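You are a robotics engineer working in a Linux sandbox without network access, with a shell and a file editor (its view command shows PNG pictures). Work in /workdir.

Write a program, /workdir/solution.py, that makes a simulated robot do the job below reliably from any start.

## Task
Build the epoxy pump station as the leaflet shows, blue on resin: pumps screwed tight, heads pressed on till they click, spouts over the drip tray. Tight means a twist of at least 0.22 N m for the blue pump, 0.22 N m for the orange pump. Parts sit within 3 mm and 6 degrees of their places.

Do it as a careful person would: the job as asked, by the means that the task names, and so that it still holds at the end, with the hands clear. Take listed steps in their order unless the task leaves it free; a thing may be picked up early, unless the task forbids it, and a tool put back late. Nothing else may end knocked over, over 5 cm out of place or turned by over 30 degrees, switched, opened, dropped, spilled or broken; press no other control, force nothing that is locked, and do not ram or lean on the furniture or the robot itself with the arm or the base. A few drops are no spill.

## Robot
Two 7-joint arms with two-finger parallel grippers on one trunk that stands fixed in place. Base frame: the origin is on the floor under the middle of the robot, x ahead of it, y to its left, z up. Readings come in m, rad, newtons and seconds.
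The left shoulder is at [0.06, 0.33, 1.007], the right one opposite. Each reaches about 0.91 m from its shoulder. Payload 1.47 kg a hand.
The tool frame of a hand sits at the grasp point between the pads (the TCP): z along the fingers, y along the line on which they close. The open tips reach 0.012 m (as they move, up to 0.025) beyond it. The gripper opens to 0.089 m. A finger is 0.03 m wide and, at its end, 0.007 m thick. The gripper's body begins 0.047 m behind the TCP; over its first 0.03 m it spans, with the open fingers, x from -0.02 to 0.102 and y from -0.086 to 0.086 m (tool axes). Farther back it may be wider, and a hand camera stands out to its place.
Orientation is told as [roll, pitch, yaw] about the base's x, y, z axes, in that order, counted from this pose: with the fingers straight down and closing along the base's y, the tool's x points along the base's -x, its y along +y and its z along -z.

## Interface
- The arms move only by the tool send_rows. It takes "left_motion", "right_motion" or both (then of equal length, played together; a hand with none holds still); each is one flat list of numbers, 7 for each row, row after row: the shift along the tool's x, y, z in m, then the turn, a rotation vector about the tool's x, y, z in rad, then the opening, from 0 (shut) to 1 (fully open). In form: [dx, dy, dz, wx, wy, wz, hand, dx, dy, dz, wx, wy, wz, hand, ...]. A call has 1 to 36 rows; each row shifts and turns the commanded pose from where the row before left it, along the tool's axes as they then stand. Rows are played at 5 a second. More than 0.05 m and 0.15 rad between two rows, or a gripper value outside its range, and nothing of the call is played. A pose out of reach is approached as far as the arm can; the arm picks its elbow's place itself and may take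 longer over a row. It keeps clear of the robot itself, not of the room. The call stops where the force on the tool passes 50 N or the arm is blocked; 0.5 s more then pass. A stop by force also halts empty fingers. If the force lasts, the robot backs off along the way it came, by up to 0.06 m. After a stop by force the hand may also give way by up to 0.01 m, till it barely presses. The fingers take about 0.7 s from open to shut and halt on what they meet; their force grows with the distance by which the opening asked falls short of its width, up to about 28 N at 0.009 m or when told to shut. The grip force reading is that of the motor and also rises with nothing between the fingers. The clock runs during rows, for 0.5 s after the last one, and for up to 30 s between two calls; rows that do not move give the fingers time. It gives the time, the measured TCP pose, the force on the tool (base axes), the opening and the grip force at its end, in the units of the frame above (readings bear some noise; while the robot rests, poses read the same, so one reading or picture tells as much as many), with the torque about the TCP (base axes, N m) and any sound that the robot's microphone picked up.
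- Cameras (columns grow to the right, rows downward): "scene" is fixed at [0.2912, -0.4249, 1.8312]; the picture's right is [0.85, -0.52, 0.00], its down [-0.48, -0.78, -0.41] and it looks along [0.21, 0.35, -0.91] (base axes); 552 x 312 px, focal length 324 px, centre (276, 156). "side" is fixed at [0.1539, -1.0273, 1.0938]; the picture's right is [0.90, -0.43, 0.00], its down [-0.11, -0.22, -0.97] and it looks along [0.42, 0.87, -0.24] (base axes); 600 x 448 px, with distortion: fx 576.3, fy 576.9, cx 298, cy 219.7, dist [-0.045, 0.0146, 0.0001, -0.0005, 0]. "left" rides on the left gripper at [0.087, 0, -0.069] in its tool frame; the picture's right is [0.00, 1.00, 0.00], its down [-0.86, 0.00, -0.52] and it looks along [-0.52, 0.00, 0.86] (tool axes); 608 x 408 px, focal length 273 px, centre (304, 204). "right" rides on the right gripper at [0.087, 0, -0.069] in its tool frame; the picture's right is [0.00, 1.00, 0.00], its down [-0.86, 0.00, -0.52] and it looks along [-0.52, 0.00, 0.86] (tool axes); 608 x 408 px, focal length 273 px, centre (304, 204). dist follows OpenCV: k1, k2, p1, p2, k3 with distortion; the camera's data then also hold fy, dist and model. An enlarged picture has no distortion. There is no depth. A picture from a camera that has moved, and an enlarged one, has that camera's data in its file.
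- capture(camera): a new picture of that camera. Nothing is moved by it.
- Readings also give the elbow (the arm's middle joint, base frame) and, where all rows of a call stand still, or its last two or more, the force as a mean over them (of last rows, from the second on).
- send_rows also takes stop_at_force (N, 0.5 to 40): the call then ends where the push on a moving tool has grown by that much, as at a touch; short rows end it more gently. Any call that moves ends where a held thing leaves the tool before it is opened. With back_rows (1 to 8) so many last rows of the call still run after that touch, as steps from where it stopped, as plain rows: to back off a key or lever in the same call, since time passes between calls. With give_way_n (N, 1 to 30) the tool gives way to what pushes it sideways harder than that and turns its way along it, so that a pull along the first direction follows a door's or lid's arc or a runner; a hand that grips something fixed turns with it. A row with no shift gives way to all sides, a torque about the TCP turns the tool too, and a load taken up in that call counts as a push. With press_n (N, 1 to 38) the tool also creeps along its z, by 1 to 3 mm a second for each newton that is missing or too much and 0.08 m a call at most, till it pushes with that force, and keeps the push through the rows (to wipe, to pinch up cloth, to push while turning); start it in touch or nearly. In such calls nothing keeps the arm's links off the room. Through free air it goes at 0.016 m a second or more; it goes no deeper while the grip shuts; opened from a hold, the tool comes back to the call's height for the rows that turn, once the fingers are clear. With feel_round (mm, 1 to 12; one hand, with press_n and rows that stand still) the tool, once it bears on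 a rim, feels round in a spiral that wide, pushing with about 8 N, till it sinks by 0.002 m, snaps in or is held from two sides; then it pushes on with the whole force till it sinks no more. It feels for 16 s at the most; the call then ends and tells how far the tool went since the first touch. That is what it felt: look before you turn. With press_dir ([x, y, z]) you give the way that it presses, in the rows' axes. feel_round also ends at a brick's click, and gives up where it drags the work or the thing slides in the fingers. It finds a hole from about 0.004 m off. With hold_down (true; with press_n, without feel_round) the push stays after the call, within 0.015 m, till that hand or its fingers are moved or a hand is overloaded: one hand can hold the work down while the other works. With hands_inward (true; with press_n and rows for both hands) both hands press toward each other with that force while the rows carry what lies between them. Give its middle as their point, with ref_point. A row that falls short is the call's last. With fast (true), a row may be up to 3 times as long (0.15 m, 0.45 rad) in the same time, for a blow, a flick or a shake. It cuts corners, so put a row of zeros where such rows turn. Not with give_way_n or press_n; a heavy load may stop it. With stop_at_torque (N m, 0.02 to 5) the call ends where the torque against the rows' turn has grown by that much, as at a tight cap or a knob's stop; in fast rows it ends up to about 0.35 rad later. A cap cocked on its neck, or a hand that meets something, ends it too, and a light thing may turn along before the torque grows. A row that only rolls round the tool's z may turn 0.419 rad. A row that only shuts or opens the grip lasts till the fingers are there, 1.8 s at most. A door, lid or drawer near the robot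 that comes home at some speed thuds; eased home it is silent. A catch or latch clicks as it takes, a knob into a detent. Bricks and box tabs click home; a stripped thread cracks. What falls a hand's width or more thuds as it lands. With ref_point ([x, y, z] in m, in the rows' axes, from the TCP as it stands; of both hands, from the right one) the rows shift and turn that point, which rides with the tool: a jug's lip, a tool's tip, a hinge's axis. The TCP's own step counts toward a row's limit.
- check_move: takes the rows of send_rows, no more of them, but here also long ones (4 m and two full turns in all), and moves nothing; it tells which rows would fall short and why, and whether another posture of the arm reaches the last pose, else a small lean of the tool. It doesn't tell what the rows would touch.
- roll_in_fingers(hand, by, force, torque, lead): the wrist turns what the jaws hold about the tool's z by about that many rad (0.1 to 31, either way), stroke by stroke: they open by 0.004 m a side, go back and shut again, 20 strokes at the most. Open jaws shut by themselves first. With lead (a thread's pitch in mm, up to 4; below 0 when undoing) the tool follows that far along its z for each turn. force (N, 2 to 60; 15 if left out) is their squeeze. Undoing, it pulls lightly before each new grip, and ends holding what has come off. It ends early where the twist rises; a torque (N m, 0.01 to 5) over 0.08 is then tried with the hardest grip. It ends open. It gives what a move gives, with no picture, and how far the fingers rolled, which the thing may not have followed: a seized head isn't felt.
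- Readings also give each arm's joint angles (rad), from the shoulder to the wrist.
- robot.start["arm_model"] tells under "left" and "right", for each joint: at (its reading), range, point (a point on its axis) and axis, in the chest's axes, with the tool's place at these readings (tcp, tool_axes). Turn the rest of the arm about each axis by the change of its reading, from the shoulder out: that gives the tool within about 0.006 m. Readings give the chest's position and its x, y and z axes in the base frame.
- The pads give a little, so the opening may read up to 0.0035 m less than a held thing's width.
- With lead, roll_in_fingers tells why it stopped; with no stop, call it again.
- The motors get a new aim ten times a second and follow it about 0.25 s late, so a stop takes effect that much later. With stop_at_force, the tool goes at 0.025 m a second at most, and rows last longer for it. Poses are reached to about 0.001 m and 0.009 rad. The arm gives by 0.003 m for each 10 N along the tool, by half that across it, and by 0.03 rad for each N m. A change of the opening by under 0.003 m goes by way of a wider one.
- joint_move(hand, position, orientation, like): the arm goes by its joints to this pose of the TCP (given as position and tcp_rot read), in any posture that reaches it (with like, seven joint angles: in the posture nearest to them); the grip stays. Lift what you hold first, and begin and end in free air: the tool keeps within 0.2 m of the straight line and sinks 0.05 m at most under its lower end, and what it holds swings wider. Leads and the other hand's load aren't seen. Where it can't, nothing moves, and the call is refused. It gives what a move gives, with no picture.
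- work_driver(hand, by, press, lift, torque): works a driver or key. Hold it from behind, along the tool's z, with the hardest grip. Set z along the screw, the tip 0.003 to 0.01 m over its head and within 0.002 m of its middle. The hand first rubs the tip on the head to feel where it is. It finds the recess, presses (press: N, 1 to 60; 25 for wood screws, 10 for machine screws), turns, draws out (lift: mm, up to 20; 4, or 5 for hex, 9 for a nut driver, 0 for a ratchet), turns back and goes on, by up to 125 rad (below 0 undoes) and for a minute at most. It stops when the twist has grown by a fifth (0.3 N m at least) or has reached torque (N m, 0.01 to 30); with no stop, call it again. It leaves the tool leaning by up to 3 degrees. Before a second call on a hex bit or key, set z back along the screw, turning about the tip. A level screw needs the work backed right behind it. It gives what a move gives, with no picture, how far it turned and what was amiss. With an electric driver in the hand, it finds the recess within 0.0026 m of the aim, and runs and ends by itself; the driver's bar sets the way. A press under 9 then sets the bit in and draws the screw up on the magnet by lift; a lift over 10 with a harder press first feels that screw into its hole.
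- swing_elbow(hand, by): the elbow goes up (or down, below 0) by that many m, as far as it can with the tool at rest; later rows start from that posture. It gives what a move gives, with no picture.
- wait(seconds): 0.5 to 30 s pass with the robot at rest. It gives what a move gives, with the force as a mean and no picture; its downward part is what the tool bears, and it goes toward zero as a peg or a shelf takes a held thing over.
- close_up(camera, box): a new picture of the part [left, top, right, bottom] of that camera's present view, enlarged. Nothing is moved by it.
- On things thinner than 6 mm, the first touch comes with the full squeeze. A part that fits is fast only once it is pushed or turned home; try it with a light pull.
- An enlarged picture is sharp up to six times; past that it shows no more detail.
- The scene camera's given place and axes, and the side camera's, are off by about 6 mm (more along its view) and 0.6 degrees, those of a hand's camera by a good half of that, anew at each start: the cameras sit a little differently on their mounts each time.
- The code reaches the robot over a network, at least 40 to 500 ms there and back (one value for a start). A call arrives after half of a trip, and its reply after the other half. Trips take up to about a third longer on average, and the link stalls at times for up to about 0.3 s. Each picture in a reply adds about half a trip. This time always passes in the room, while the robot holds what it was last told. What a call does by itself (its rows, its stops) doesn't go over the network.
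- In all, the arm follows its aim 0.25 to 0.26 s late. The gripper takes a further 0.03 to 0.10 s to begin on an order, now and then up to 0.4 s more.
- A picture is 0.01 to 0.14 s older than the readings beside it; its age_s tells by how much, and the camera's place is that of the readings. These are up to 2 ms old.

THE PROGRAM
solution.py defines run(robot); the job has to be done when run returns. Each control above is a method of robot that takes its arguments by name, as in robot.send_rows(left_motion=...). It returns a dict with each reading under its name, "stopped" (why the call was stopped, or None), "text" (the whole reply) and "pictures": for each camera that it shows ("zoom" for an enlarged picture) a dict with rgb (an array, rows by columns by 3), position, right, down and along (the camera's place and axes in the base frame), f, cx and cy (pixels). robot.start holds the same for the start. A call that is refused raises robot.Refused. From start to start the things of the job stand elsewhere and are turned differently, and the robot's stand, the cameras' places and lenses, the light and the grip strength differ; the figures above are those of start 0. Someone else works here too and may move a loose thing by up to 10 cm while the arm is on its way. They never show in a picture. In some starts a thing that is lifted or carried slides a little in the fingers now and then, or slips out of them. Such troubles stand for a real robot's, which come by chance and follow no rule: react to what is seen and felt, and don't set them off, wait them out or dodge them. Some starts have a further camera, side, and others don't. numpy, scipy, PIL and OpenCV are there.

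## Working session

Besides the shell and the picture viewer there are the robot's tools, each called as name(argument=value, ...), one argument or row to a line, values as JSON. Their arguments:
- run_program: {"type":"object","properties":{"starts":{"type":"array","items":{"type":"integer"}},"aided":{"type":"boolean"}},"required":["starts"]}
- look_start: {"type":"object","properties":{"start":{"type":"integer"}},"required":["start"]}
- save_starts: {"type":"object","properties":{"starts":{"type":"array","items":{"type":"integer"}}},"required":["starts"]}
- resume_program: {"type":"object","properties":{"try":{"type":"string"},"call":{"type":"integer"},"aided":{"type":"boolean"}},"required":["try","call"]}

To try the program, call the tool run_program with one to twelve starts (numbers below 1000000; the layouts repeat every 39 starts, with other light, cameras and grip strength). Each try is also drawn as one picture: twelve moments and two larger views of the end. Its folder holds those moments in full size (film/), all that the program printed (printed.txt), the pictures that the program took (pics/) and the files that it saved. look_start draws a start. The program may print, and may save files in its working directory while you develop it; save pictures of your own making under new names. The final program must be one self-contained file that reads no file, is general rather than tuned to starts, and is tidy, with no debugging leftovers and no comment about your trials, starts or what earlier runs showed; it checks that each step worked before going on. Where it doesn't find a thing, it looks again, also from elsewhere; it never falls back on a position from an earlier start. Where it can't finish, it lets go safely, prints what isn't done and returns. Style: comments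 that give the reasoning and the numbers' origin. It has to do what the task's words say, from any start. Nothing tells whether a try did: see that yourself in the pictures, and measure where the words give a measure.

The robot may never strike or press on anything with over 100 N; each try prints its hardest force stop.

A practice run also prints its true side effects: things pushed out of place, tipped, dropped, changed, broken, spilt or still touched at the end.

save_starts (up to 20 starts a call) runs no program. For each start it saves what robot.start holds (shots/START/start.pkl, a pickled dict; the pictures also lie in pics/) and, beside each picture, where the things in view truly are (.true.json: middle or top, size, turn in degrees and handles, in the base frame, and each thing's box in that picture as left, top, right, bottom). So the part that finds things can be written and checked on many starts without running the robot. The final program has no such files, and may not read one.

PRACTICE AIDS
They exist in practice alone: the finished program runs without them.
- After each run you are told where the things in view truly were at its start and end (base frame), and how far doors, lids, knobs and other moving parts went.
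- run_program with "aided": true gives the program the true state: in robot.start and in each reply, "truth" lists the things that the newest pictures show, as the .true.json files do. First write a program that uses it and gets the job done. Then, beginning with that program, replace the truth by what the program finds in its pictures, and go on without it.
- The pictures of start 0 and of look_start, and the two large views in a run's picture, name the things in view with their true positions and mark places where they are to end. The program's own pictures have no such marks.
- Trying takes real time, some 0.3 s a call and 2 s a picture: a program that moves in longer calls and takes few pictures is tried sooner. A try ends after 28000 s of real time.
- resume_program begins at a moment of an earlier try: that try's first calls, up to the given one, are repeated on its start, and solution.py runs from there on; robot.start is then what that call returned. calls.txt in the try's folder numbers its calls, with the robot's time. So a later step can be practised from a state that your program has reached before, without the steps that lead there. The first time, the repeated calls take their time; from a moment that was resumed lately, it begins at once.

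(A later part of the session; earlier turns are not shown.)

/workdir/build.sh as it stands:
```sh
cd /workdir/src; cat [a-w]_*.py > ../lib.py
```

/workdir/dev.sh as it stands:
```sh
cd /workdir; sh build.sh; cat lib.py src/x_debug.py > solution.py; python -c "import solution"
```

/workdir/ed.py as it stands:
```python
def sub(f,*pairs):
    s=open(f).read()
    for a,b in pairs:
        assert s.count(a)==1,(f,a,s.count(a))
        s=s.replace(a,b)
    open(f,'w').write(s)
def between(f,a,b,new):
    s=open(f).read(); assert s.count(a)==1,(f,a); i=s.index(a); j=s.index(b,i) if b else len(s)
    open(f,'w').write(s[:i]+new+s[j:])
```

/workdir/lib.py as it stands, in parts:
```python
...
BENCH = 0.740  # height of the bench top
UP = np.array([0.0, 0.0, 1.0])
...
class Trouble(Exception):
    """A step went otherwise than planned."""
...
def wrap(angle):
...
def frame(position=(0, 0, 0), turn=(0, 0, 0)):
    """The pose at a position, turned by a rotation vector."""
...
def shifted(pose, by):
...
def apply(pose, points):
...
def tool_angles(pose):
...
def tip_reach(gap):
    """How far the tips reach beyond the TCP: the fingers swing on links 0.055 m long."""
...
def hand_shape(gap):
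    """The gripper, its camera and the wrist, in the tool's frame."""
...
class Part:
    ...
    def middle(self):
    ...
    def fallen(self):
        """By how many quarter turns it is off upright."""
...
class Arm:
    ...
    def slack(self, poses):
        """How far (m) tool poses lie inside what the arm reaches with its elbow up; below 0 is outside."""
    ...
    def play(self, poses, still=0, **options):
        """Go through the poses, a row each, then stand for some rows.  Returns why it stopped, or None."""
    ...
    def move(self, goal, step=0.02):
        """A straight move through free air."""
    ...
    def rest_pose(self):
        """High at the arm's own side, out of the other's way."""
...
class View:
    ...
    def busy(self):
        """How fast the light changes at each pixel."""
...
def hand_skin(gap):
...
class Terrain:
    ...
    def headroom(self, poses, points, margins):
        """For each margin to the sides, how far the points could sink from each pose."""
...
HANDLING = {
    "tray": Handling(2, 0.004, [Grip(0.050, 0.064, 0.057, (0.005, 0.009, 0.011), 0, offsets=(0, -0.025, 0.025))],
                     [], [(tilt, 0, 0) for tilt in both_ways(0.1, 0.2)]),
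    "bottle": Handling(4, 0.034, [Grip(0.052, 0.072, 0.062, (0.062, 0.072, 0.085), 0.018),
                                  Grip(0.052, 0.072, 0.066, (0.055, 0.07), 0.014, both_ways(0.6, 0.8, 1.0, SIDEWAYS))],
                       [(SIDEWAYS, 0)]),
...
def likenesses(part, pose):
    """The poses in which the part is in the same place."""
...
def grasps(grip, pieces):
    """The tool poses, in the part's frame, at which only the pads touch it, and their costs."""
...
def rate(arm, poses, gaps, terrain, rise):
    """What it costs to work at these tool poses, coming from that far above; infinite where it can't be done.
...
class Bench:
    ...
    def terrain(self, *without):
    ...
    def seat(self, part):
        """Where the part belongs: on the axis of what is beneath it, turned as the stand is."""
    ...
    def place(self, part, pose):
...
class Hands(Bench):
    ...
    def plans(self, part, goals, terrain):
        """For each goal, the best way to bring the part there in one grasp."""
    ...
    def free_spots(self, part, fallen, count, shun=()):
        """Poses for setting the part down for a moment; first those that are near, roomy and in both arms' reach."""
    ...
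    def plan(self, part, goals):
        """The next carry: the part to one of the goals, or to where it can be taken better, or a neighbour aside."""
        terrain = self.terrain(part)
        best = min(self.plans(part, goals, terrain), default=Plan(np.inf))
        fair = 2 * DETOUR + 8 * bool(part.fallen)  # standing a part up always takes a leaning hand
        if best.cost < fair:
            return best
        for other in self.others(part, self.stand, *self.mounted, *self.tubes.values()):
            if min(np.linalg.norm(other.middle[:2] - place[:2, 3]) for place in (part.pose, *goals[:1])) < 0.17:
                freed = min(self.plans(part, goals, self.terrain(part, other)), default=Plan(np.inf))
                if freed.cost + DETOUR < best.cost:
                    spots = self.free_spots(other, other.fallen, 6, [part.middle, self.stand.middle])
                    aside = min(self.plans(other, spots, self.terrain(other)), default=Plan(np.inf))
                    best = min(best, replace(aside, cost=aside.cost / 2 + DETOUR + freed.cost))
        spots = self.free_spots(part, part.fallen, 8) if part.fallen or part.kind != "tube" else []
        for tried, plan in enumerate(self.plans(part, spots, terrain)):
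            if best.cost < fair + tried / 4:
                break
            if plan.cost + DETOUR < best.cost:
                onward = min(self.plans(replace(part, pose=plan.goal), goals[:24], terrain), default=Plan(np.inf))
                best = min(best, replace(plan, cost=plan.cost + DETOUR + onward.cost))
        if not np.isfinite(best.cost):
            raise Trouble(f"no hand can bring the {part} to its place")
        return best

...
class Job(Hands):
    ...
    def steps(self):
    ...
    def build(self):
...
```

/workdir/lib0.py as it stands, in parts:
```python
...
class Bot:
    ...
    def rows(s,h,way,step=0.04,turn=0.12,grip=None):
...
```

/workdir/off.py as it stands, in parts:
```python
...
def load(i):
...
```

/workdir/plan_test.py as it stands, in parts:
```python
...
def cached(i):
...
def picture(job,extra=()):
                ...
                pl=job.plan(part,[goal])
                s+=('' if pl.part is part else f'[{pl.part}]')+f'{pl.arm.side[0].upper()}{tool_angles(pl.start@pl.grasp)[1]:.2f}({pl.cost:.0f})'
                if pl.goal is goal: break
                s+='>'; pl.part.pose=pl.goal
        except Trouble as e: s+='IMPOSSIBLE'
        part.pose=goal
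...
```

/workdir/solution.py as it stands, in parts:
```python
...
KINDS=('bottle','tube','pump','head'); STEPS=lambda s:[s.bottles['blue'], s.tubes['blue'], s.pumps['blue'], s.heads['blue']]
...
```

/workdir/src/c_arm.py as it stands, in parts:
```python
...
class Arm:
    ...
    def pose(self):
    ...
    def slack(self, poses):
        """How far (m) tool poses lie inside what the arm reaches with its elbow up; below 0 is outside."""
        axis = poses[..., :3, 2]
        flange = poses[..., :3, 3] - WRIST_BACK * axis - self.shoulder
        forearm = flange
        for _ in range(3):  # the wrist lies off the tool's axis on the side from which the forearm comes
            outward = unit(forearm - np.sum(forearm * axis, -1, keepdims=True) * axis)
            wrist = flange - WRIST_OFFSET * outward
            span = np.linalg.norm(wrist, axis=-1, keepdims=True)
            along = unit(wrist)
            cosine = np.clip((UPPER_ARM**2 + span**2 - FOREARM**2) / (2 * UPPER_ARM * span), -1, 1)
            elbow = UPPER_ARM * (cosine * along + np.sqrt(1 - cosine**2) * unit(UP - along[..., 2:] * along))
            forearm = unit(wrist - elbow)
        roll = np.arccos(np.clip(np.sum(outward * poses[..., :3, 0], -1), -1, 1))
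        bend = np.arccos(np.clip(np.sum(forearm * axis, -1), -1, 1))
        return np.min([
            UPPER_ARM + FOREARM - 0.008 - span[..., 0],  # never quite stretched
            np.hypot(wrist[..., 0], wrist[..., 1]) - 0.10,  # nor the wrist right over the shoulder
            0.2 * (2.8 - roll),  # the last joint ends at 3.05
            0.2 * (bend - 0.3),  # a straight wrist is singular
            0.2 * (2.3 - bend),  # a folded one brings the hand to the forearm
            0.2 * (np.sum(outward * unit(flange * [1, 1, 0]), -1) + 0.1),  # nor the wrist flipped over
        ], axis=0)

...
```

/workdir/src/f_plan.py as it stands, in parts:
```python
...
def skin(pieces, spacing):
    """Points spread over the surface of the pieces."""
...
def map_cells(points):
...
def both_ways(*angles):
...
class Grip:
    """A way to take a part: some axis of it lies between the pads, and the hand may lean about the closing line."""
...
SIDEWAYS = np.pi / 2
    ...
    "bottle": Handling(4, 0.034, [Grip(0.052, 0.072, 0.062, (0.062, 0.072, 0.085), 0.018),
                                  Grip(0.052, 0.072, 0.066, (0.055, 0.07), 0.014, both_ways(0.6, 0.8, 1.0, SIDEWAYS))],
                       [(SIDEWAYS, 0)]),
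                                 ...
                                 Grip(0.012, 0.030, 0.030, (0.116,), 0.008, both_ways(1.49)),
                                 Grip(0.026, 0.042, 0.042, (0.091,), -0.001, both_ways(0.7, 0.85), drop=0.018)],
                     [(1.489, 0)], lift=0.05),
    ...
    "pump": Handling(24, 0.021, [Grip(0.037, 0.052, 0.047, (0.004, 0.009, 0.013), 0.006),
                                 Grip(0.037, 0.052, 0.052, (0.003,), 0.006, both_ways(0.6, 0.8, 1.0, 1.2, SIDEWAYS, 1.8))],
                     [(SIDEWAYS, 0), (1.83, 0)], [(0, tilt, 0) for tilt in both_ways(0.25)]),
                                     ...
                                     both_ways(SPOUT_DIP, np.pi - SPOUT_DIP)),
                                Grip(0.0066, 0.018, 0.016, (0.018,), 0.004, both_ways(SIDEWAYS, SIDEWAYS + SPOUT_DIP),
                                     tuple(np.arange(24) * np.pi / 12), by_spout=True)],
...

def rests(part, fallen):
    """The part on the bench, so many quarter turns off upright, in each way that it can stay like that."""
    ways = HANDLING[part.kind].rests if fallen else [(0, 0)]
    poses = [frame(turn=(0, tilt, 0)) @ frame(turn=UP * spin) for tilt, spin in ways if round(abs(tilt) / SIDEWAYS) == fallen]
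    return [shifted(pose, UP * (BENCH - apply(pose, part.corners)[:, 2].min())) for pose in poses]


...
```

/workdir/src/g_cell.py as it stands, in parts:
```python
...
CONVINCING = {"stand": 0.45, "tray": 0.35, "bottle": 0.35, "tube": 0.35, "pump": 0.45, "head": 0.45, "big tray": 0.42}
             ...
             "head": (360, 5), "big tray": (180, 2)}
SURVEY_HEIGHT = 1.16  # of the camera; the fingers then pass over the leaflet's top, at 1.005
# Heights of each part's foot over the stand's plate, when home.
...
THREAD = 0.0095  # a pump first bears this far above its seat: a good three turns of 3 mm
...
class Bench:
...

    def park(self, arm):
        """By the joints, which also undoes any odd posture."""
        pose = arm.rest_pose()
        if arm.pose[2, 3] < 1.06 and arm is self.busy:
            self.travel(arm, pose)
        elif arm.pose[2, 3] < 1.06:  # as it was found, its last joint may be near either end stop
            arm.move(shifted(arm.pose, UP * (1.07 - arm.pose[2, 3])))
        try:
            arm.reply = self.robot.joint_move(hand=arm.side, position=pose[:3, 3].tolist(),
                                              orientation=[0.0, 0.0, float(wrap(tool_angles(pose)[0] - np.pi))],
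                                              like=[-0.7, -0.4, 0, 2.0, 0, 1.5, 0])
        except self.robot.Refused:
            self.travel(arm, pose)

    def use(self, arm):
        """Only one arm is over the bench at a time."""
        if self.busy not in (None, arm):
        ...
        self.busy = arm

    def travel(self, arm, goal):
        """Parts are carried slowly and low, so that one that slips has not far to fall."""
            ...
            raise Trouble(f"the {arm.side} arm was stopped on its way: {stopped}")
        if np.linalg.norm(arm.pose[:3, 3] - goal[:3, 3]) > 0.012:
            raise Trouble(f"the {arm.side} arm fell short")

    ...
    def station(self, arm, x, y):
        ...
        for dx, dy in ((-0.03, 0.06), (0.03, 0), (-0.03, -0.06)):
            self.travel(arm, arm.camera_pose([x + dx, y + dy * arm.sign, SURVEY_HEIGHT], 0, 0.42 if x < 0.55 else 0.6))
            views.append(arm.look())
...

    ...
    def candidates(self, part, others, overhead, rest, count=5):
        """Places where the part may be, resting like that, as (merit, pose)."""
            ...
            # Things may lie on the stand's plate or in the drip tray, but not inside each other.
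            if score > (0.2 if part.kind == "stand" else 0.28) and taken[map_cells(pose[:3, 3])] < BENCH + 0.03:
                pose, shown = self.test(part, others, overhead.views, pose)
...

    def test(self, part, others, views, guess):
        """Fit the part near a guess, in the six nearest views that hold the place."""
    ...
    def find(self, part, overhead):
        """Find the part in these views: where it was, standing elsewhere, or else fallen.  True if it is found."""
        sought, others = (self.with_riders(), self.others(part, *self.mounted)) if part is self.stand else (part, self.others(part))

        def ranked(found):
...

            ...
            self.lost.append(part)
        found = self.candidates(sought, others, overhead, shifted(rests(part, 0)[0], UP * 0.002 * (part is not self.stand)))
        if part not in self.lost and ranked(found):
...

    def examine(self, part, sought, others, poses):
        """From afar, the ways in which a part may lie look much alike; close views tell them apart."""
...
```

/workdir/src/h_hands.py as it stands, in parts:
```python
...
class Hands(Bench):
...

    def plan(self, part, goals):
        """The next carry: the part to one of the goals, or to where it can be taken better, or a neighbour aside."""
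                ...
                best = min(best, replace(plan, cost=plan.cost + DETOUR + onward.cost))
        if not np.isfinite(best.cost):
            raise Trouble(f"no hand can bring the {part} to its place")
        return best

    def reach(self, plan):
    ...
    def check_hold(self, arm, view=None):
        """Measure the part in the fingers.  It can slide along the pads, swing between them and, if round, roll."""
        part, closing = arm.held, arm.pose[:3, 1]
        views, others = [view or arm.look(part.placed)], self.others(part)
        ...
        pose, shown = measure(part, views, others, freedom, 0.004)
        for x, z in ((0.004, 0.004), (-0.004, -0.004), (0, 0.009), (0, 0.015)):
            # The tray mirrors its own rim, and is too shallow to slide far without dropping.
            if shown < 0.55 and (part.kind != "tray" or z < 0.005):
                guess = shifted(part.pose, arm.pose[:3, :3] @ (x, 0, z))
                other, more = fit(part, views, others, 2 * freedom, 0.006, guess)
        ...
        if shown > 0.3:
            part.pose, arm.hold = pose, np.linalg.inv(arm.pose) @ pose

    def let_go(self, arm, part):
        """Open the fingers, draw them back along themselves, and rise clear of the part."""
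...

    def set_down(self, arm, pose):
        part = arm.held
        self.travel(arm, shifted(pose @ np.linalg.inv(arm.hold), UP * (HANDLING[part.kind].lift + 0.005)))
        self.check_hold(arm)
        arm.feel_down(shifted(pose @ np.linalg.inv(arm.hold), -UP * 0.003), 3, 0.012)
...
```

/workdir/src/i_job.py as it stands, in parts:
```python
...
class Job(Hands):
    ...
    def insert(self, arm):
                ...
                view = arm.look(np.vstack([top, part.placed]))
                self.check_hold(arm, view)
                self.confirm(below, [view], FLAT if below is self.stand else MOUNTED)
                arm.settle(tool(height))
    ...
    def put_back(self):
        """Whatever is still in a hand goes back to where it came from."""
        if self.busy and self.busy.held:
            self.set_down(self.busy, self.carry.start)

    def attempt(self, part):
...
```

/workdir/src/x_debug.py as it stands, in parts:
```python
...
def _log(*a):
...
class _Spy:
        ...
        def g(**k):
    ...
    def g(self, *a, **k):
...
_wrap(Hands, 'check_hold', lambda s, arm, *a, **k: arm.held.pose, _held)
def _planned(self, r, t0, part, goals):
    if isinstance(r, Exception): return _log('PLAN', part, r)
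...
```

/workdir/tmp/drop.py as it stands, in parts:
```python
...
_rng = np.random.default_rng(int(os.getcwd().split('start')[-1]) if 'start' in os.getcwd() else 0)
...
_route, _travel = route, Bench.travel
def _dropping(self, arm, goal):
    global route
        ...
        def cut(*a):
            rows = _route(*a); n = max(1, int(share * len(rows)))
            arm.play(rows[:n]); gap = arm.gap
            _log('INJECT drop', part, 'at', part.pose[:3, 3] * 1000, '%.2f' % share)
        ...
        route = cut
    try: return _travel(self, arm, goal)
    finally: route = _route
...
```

View /workdir/tmp/m.png

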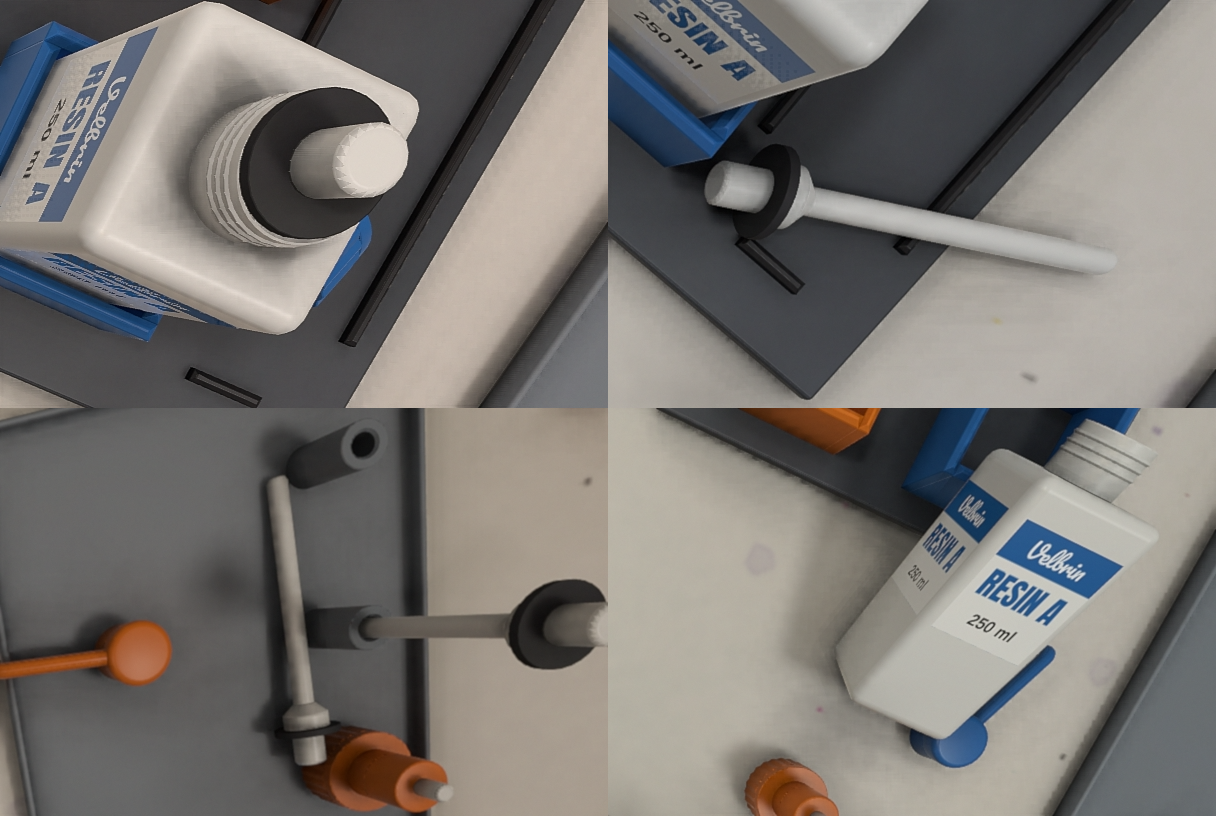

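```bash
cd /workdir && cat > tmp/mc.py <<'EOF'
from plan_test import *
import os
kind=os.environ['KIND']; N=int(os.environ.get('N',30)); rng=np.random.default_rng(int(os.environ.get('SEED',0)))
only=[int(k) for k in os.environ.get('ONLY','').split()]
fails=0; ims=[]; steps=[]
for n in range(N):
    job=cached(int(rng.integers(19))); col=['blue','orange'][rng.integers(2)]
    part=getattr(job,kind+'s')[col]
    for p in job.steps():
        if p is part: break
        p.pose=job.seat(p); job.mounted.append(p)
    goal=job.seat(part); T=job.terrain(part); a=part.pose[:3,3].copy()
    while True:
        at=a+rng.uniform(0,1)*(goal[:3,3]-a)+rng.normal(0,.03,3); at[2]=0
        R=rests(part,1)+rests(part,2); r=R[rng.integers(len(R))]
        r=shifted(r,-replace(part,pose=r).middle*[1,1,0]); pose=frame(at,UP*rng.uniform(0,7))@r
        pts=apply(pose,skin(part.pieces,.004)); d=(T.heights[map_cells(pts)]-pts[:,2]).max()
        if d<0.0105: break
    if only and n not in only: continue
    part.pose=shifted(pose,UP*max(d,0)); s=''; t0=time.time(); im=picture(job); mid=part.middle
    try:
        for k in range(8):
            pl=job.plan(part,job.free_spots(part,part.fallen-1,8) if part.fallen and kind!='tube' else [goal])
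            s+=('' if pl.part is part else f'[{pl.part}]')+f'{pl.arm.side[0].upper()}w{pl.grip.width*1000:.0f}({pl.cost:.0f})'
            if pl.goal is goal: break
            s+='>'; pl.part.pose=pl.goal
        else: raise Trouble
        steps.append(k+1)
    except Trouble:
        s+='IMPOSSIBLE'; fails+=1
        r,c=map_cells(mid); r,c=479-r,799-c; ims.append(cv2.resize(np.pad(im,((80,80),(80,80),(0,0)))[r:r+160,c:c+160],None,fx=2,fy=2,interpolation=cv2.INTER_NEAREST))
    if 'IMP' in s or os.environ.get('V'): print(n,mid,s,'%.0fs'%(time.time()-t0),flush=True)
print(kind,'fails',fails,'of',N,'carries',np.bincount(steps))
if ims:
    ims=ims[:12]; ims+=[ims[0]*0]*(-len(ims)%4)
    cv2.imwrite(f'tmp/mc_{kind}.png',np.vstack([np.hstack(ims[i:i+4]) for i in range(0,len(ims),4)])[...,::-1])
EOF
python - <<'EOF'
from ed import *
sub('src/c_arm.py',('''            np.hypot(wrist[..., 0], wrist[..., 1]) - 0.10,  # nor the wrist right over the shoulder
''','''            span[..., 0] - 0.2,  # nor the elbow folded up
            np.hypot(wrist[..., 0], wrist[..., 1]) - 0.10,  # nor the wrist right over the shoulder
            np.hypot(flange[..., 0], flange[..., 1] + 2 * self.shoulder[1]) - 0.27,  # or near the other one
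'''))
sub('src/f_plan.py',('''both_ways(0.7, 0.85), drop=0.018)],''','''both_ways(0.7, 0.85), drop=0.018),
                                 Grip(0.008, 0.022, 0.022, (0.06, 0.04, 0.02), 0.004, both_ways(0.9, 1.2, 1.49))],'''),
('''both_ways(0.6, 0.8, 1.0, 1.2, SIDEWAYS, 1.8))],''','''both_ways(0.6, 0.8, 1.0, 1.2, SIDEWAYS, 1.8)),
                                 Grip(0.0214, 0.036, 0.036, (0.024, 0.032), 0.006, both_ways(0.6, 0.8, 1.0, 1.2, SIDEWAYS, 1.8))],'''),
('(0.055, 0.07), 0.014,','(0.055, 0.07, 0.03), 0.014,'))
EOF
sh build.sh; export OMP_NUM_THREADS=1; (KIND=tube N=30 timeout 560 python - < tmp/mc.py > tmp/mc1.txt 2>&1 &  KIND=pump N=30 timeout 560 python - < tmp/mc.py > tmp/mc2.txt 2>&1; wait); cat tmp/mc1.txt tmp/mc2.txt | cut -c1-150
```

```text
20 [ 0.67 -0.14  0.75] IMPOSSIBLE 2s
tube fails 1 of 30 carries [ 0  8 21]
9 [ 0.56 -0.23  0.76] IMPOSSIBLE 2s
pump fails 1 of 30 carries [ 0  0 14 15]
```

```bash
cd /workdir && export OMP_NUM_THREADS=1; (KIND=head N=24 timeout 560 python - < tmp/mc.py > tmp/mc1.txt 2>&1 &  KIND=bottle N=30 timeout 560 python - < tmp/mc.py > tmp/mc2.txt 2>&1; wait); cat tmp/mc1.txt tmp/mc2.txt | cut -c1-150
```

```text
11 [ 0.59 -0.48  0.75] Rw28(6)>IMPOSSIBLE 13s
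13 [ 0.52 -0.15  0.76] IMPOSSIBLE 3s
15 [ 0.62 -0.33  0.76] IMPOSSIBLE 2s
16 [ 0.67 -0.19  0.76] IMPOSSIBLE 10s
head fails 4 of 24 carries [0 0 9 9 2]
1 [ 0.78 -0.05  0.77] IMPOSSIBLE 3s
4 [0.73 0.1  0.77] IMPOSSIBLE 3s
15 [0.62 0.16 0.77] IMPOSSIBLE 3s
21 [ 0.69 -0.05  0.78] IMPOSSIBLE 3s
bottle fails 4 of 30 carries [ 0  0 23  3]
```

```bash
cd /workdir && python -c "
from PIL import Image
a,b=Image.open('tmp/mc_head.png'),Image.open('tmp/mc_bottle.png')
W=Image.new('RGB',(1280,640)); W.paste(a,(0,0)); W.paste(b,(0,320)); W.save('tmp/m.png')"
```

```text
(no output)
```

View /workdir/tmp/m.png

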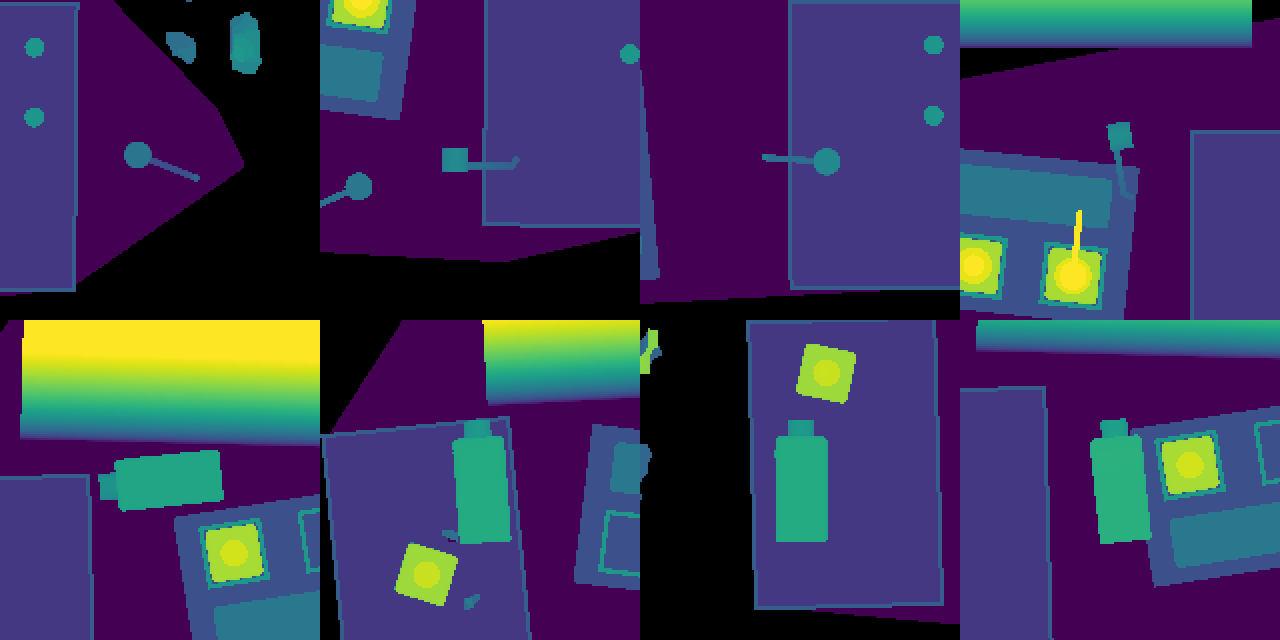

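```bash
cd /workdir && python - <<'EOF'
s=open('tmp/mc.py').read()
s=s.replace("        s+='IMPOSSIBLE'; fails+=1\n","""        s+='IMPOSSIBLE'; fails+=1
        T=job.terrain(part); up=job.free_spots(part,part.fallen-1,8); same=job.free_spots(part,part.fallen,8)
        tk=[(arm.side[0],g.width,int(np.isfinite(rate(arm,likenesses(part,part.pose)[None]@grasps(g,tuple(part.pieces))[0][:,None],(g.opening,g.width),T,.07)).sum())) for arm in job.arms for g in HANDLING[kind].grips[1:]]
        s+=f' fallen {part.fallen} at {part.middle} spots {len(up)} {len(same)} reloc {sum(np.isfinite(p.cost) for p in job.plans(part,same,T))} takes {[t for t in tk if t[2]]}'
""")
open('tmp/mc.py','w').write(s)
EOF
export OMP_NUM_THREADS=1; (KIND=head N=24 ONLY="11 13 15 16" python - < tmp/mc.py > tmp/mc1.txt 2>&1 &  KIND=bottle N=30 ONLY="1 4 15 21" python - < tmp/mc.py > tmp/mc2.txt 2>&1; wait); cat tmp/mc1.txt tmp/mc2.txt | cut -c1-220
```

```text
11 [ 0.59 -0.48  0.75] Rw28(6)>IMPOSSIBLE fallen 1 at [ 0.59 -0.49  0.75] spots 64 128 reloc 63 takes [('r', 0.0278, 6), ('r', 0.0066, 3)] 16s
13 [ 0.52 -0.15  0.76] IMPOSSIBLE fallen 1 at [ 0.52 -0.15  0.76] spots 64 128 reloc 0 takes [] 4s
15 [ 0.62 -0.33  0.76] IMPOSSIBLE fallen 2 at [ 0.62 -0.33  0.76] spots 128 64 reloc 0 takes [] 4s
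16 [ 0.67 -0.19  0.76] IMPOSSIBLE fallen 1 at [ 0.67 -0.19  0.76] spots 64 128 reloc 32 takes [('r', 0.0278, 7)] 11s
head fails 4 of 24 carries []
1 [ 0.78 -0.05  0.77] IMPOSSIBLE fallen 1 at [ 0.78 -0.05  0.77] spots 16 32 reloc 0 takes [] 5s
4 [0.73 0.1  0.77] IMPOSSIBLE fallen 1 at [0.73 0.1  0.77] spots 16 8 reloc 0 takes [('l', 0.052, 2)] 5s
15 [0.62 0.16 0.77] IMPOSSIBLE fallen 1 at [0.62 0.16 0.77] spots 16 24 reloc 0 takes [] 5s
21 [ 0.69 -0.05  0.78] IMPOSSIBLE fallen 1 at [ 0.69 -0.05  0.78] spots 16 32 reloc 0 takes [] 5s
bottle fails 4 of 30 carries []
```

```bash
cd /workdir && python - <<'EOF'
s=open('tmp/mc.py').read()
s=s.replace("        T=job.terrain(part); up=","        pickle.dump((job.terrain(part).heights,part.pose),open(f'tmp/case_{kind}{n}.pkl','wb'))\n        T=job.terrain(part); up=")
open('tmp/mc.py','w').write(s)
EOF
export OMP_NUM_THREADS=1; KIND=bottle N=30 ONLY="15" python - < tmp/mc.py > /dev/null; cat > tmp/d.py <<'EOF'
from plan_test import *
job=cached(0); T=Terrain(); T.heights,pose=pickle.load(open('tmp/case_bottle15.pkl','rb'))
part=job.bottles['blue']; g=HANDLING['bottle'].grips[1]; P=grasps(g,tuple(part.pieces))[0]
print(len(P),pose)
tools=(likenesses(part,pose)[None]@P[:,None]).reshape(-1,4,4)
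for t in tools:
    if t[2,2]<-0.9: print(t[:3,3]*1000,np.degrees(tool_angles(t)),'slack %.3f'%job.arms[0].slack(t),np.array(T.headroom(t[None],hand_skin(.072),(0,))).ravel()*1000,np.array(T.headroom(t[None],np.vstack([f.corners for f in hand_shape(.052)[:2]]),(0,))).ravel()*1000)
EOF
python - < tmp/d.py
```

```text
22 [[ 0.   -0.    1.    0.56]
 [ 0.    1.    0.    0.16]
 [-1.    0.    0.    0.77]
 [ 0.    0.    0.    1.  ]]
[629.15 157.79 778.51] [ 0.04 -0.   -0.  ] slack 0.122 [-22.92] [12.2]
[644.15 157.8  778.51] [ 0.04 -0.   -0.  ] slack 0.108 [-22.93] [12.2]
[604.15 157.77 778.51] [ 0.04 -0.   -0.  ] slack 0.135 [-5.79] [12.2]
[629.15 157.79 778.51] [180.04   0.    -0.  ] slack -0.009 [14.59] [12.2]
[644.15 157.8  778.51] [180.04   0.    -0.  ] slack -0.011 [14.59] [12.2]
[604.15 157.77 778.51] [180.04   0.    -0.  ] slack -0.007 [11.59] [12.2]
```

```bash
cd /workdir && python - <<'EOF'
from ed import *
sub('src/f_plan.py',('''                                Grip(0.0066, 0.018, 0.016,''','''                                Grip(0.0278, 0.042, 0.042, (0.018,), 0, (np.pi,), both_ways(1.0, SIDEWAYS, 2.1)),
                                Grip(0.0066, 0.018, 0.016,'''),
('''def rests(part, fallen):
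    """The part on the bench, so many quarter turns off upright, in each way that it can stay like that."""
    ways = HANDLING[part.kind].rests if fallen else [(0, 0)]
    poses = [frame(turn=(0, tilt, 0)) @ frame(turn=UP * spin) for tilt, spin in ways if round(abs(tilt) / SIDEWAYS) == fallen]
    return [shifted(pose, UP * (BENCH - apply(pose, part.corners)[:, 2].min())) for pose in poses]
''','''def on_bench(part, tilt=0.0, spin=0.0):
    pose = frame(turn=(0, tilt, 0)) @ frame(turn=UP * spin)
    return shifted(pose, UP * (BENCH - apply(pose, part.corners)[:, 2].min()))


def rests(part, fallen):
    """The part on the bench, so many quarter turns off upright, in each way that it can stay like that."""
    ways = HANDLING[part.kind].rests if fallen else [(0, 0)]
    return [on_bench(part, tilt, spin) for tilt, spin in ways if round(abs(tilt) / SIDEWAYS) == fallen]
'''))
sub('src/h_hands.py',('''    def plan(self, part, goals):''','''    def plan(self, part, goals, last_resort=False):'''),
('''        if not np.isfinite(best.cost):
            raise Trouble(f"no hand can bring the {part} to its place")
        return best
''','''        if np.isfinite(best.cost):
            return best
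        if last_resort or not part.fallen:
            raise Trouble(f"no hand can bring the {part} to its place")
        return self.plan(part, self.free_spots(part, part.fallen, 4, [part.middle]), True)  # into the open, at least
'''),
('''        """Measure the part in the fingers.  It can slide along the pads, swing between them and, if round, roll."""
''','''        """Measure the part in the fingers; False if it isn't seen there.

        It can slide along the pads, swing between them and, if round, roll.
        """
'''),
('''        for x, z in ((0.004, 0.004), (-0.004, -0.004), (0, 0.009), (0, 0.015)):
            # The tray mirrors its own rim, and is too shallow to slide far without dropping.
            if shown < 0.55 and (part.kind != "tray" or z < 0.005):
''','''        depth = tip_reach(arm.gap) - apply(arm.hold, part.corners)[:, 2].min()  # a longer slide would have lost it
        for x, z in ((0.004, 0.004), (-0.004, -0.004), *((0, z) for z in np.arange(0.009, min(depth, 0.05) - 0.004, 0.007))):
            if shown < 0.55:
'''),
('''            part.pose, arm.hold = pose, np.linalg.inv(arm.pose) @ pose
''','''            part.pose, arm.hold = pose, np.linalg.inv(arm.pose) @ pose
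        return shown > 0.2
'''),
('''    def set_down(self, arm, pose):
        part = arm.held
        self.travel(arm, shifted(pose @ np.linalg.inv(arm.hold), UP * (HANDLING[part.kind].lift + 0.005)))
''','''    def set_down(self, arm, pose, margin=0.005):
        part = arm.held
        self.travel(arm, shifted(pose @ np.linalg.inv(arm.hold), UP * (HANDLING[part.kind].lift + margin)))
'''))
sub('src/i_job.py',('''                self.check_hold(arm, view)
''','''                if not self.check_hold(arm, view):
                    raise Trouble(f"the {part} does not show where it was held")
'''),
('''        """Whatever is still in a hand goes back to where it came from."""
        if self.busy and self.busy.held:
            self.set_down(self.busy, self.carry.start)
''','''        """Whatever is still in a hand goes back to where it came from.  It may hang lower than is known."""
        arm = self.busy
        if arm and arm.held:
            arm.move(shifted(arm.pose, UP * 0.04), 0.01)
            self.set_down(arm, self.carry.start, 0.04)
'''))
between('src/g_cell.py','    def park(self, arm):','    def use(self','''    def park(self, arm):
        """Up above all things, then by the joints, which also undoes any odd posture."""
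        pose = arm.rest_pose()
        if arm.pose[2, 3] < 1.06 and arm is self.busy:  # not as it was found: its last joint may be near either end stop
            self.travel(arm, pose, np.inf)
        if arm.pose[2, 3] < 1.06:
            arm.move(shifted(arm.pose, UP * (1.07 - arm.pose[2, 3])))
        try:
            arm.reply = self.robot.joint_move(hand=arm.side, position=pose[:3, 3].tolist(),
                                              orientation=[0.0, 0.0, float(wrap(tool_angles(pose)[0] - np.pi))],
                                              like=[-0.7, -0.4, 0, 2.0, 0, 1.5, 0])
        except self.robot.Refused:
            self.travel(arm, pose, 0.05)

''')
sub('src/g_cell.py',('def travel(self, arm, goal):','def travel(self, arm, goal, within=0.012):'),
('- goal[:3, 3]) > 0.012:','- goal[:3, 3]) > within:'),
('0, 0.42 if x < 0.55 else 0.6))','0, 0.42 if x < 0.55 else 0.6), 0.06)'),
('''                self.travel(arm, pose)
                views.append''','''                self.travel(arm, pose, 0.06)
                views.append'''))
between('src/g_cell.py','        found = self.candidates(sought, others, overhead, shifted(rests','    def examine','''        found = self.candidates(sought, others, overhead, shifted(on_bench(part), UP * 0.002 * (part is not self.stand)))
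        if part not in self.lost and ranked(found):
            part.pose = ranked(found)[0]
            return True
        if part is not self.stand:
            found += self.candidates(part, others, overhead, shifted(on_bench(part), UP * 0.01), 3)  # on the stand's plate
            for rest, rise in itertools.product(rests(part, 1) + rests(part, 2), (0.002, 0.01)):
                found += self.candidates(part, others, overhead, shifted(rest, UP * rise), 3)
            for height in (0, THREAD):  # it may have dropped onto its seat
                pose, shown = self.test(part, others, overhead.views, shifted(self.seat(part), UP * height))
                found += [(0.5 + shown, pose)] * (shown > CONVINCING[part.kind])
        if self.examine(part, sought, others, ranked(found)):
            return True
        found = []
        for tilt in PROPPED.get(part.kind, ()):
            found += self.candidates(part, others, overhead, shifted(on_bench(part, tilt), UP * 0.003), 3)
        return self.examine(part, sought, others, ranked(found))

''')
sub('src/g_cell.py',('''SURVEY_HEIGHT =''','''# The long parts may also come to lean on something, at about these tilts.
PROPPED = {"tray": (0.12, 0.24), "bottle": (0.2, 1.05, 1.3, 1.85, 2.1), "tube": (0.4, 0.7, 1.0, 1.25, 1.7)}
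SURVEY_HEIGHT ='''),
('"""Find the part in these views: where it was, standing elsewhere, or else fallen.  True if it is found."""','"""Find the part in these views: where it was, standing elsewhere, fallen or leaning.  True if it is found."""'),
('''            if score > (0.2 if part.kind == "stand" else 0.28) and taken[map_cells(pose[:3, 3])] < BENCH + 0.03:''','''            if score > (0.2 if part.kind == "stand" else 0.28) and taken[map_cells(pose[:3, 3])] < pose[2, 3] + 0.025:'''))
s=open('tmp/drop.py').read()
s=s.replace("def _dropping(self, arm, goal):","def _dropping(self, arm, goal, *more):").replace("_travel(self, arm, goal)","_travel(self, arm, goal, *more)")
s=s.replace("arm.play(rows[:n]); gap = arm.gap","arm.play(rows[:n] + ([shifted(rows[n - 1], UP * 0.015)] if part.kind == 'bottle' else [])); gap = arm.gap")
open('tmp/drop.py','w').write(s)
sub('src/x_debug.py',('def _planned(self, r, t0, part, goals):','def _planned(self, r, t0, part, goals, *a):'))
EOF
sh build.sh; export OMP_NUM_THREADS=1; (KIND=head N=24 ONLY="11 13 15 16" python - < tmp/mc.py > tmp/mc1.txt 2>&1 &  KIND=bottle N=30 ONLY="1 4 15 21" python - < tmp/mc.py > tmp/mc2.txt 2>&1; wait); cat tmp/mc1.txt tmp/mc2.txt | cut -c1-220
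```

```text
13 [ 0.52 -0.15  0.76] IMPOSSIBLE fallen 1 at [ 0.52 -0.15  0.76] spots 64 128 reloc 0 takes [] 7s
head fails 1 of 24 carries [0 0 0 1 2]
1 [ 0.78 -0.05  0.77] IMPOSSIBLE fallen 1 at [ 0.78 -0.05  0.77] spots 16 32 reloc 0 takes [] 8s
4 [0.73 0.1  0.77] IMPOSSIBLE fallen 1 at [0.73 0.1  0.77] spots 16 8 reloc 0 takes [('l', 0.052, 2)] 7s
15 [0.62 0.16 0.77] IMPOSSIBLE fallen 1 at [0.62 0.16 0.77] spots 16 24 reloc 0 takes [] 8s
21 [ 0.69 -0.05  0.78] IMPOSSIBLE fallen 1 at [ 0.69 -0.05  0.78] spots 16 32 reloc 0 takes [] 8s
bottle fails 4 of 30 carries []
```

```bash
cd /workdir && python - <<'EOF'
from ed import *
sub('src/h_hands.py',('if min(np.linalg.norm(other.middle[:2] - place[:2, 3]) for place in (part.pose, *goals[:1])) < 0.17:','if min(np.linalg.norm((other.middle - place)[:2]) for place in (part.middle, *(goal[:3, 3] for goal in goals[:1]))) < 0.17:'))
s=open('tmp/drop.py').read()
s=s.replace("if part.kind == 'bottle' else []","if part.kind == 'bottle' and _rng.random() < 0.6 else []")
s+='''
_shift = [KINDS[_rng.integers(len(KINDS))]] if _rng.random() < 0.5 else []
_insert = Job.insert
def _shifting(self, arm):
    if arm.held.kind in _shift and arm.held.kind not in _todo:
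        _shift.clear(); view_look = arm.look
        def look(points=None):
            del arm.look
            a = _rng.uniform(0, 7); d = _rng.uniform(0.02, 0.09) * np.array([np.cos(a), np.sin(a), 0])
            _log('INJECT belief shift', d * 1000)
            self.place(self.stand, shifted(self.stand.pose @ frame(turn=UP * _rng.uniform(-.3, .3)), d))
            return view_look(points)
        arm.look = look
    return _insert(self, arm)
Job.insert = _shifting
'''
open('tmp/drop.py','w').write(s)
EOF
cat > drop.sh <<'EOF'
cd /workdir; sh build.sh; (cat lib.py src/x_debug.py src/y_fast.py; echo "KINDS=('bottle','tube','pump','head'); STEPS=lambda s:[s.tray, s.bottles['blue'], s.tubes['blue'], s.pumps['blue'], s.heads['blue']]"; cat tmp/drop.py) > solution.py; python -c "import solution"
EOF
sh drop.sh; export OMP_NUM_THREADS=1; KIND=bottle N=30 ONLY="15" python - < tmp/mc.py
```

```text
bottle fails 0 of 30 carries [0 0 0 0 1]
```

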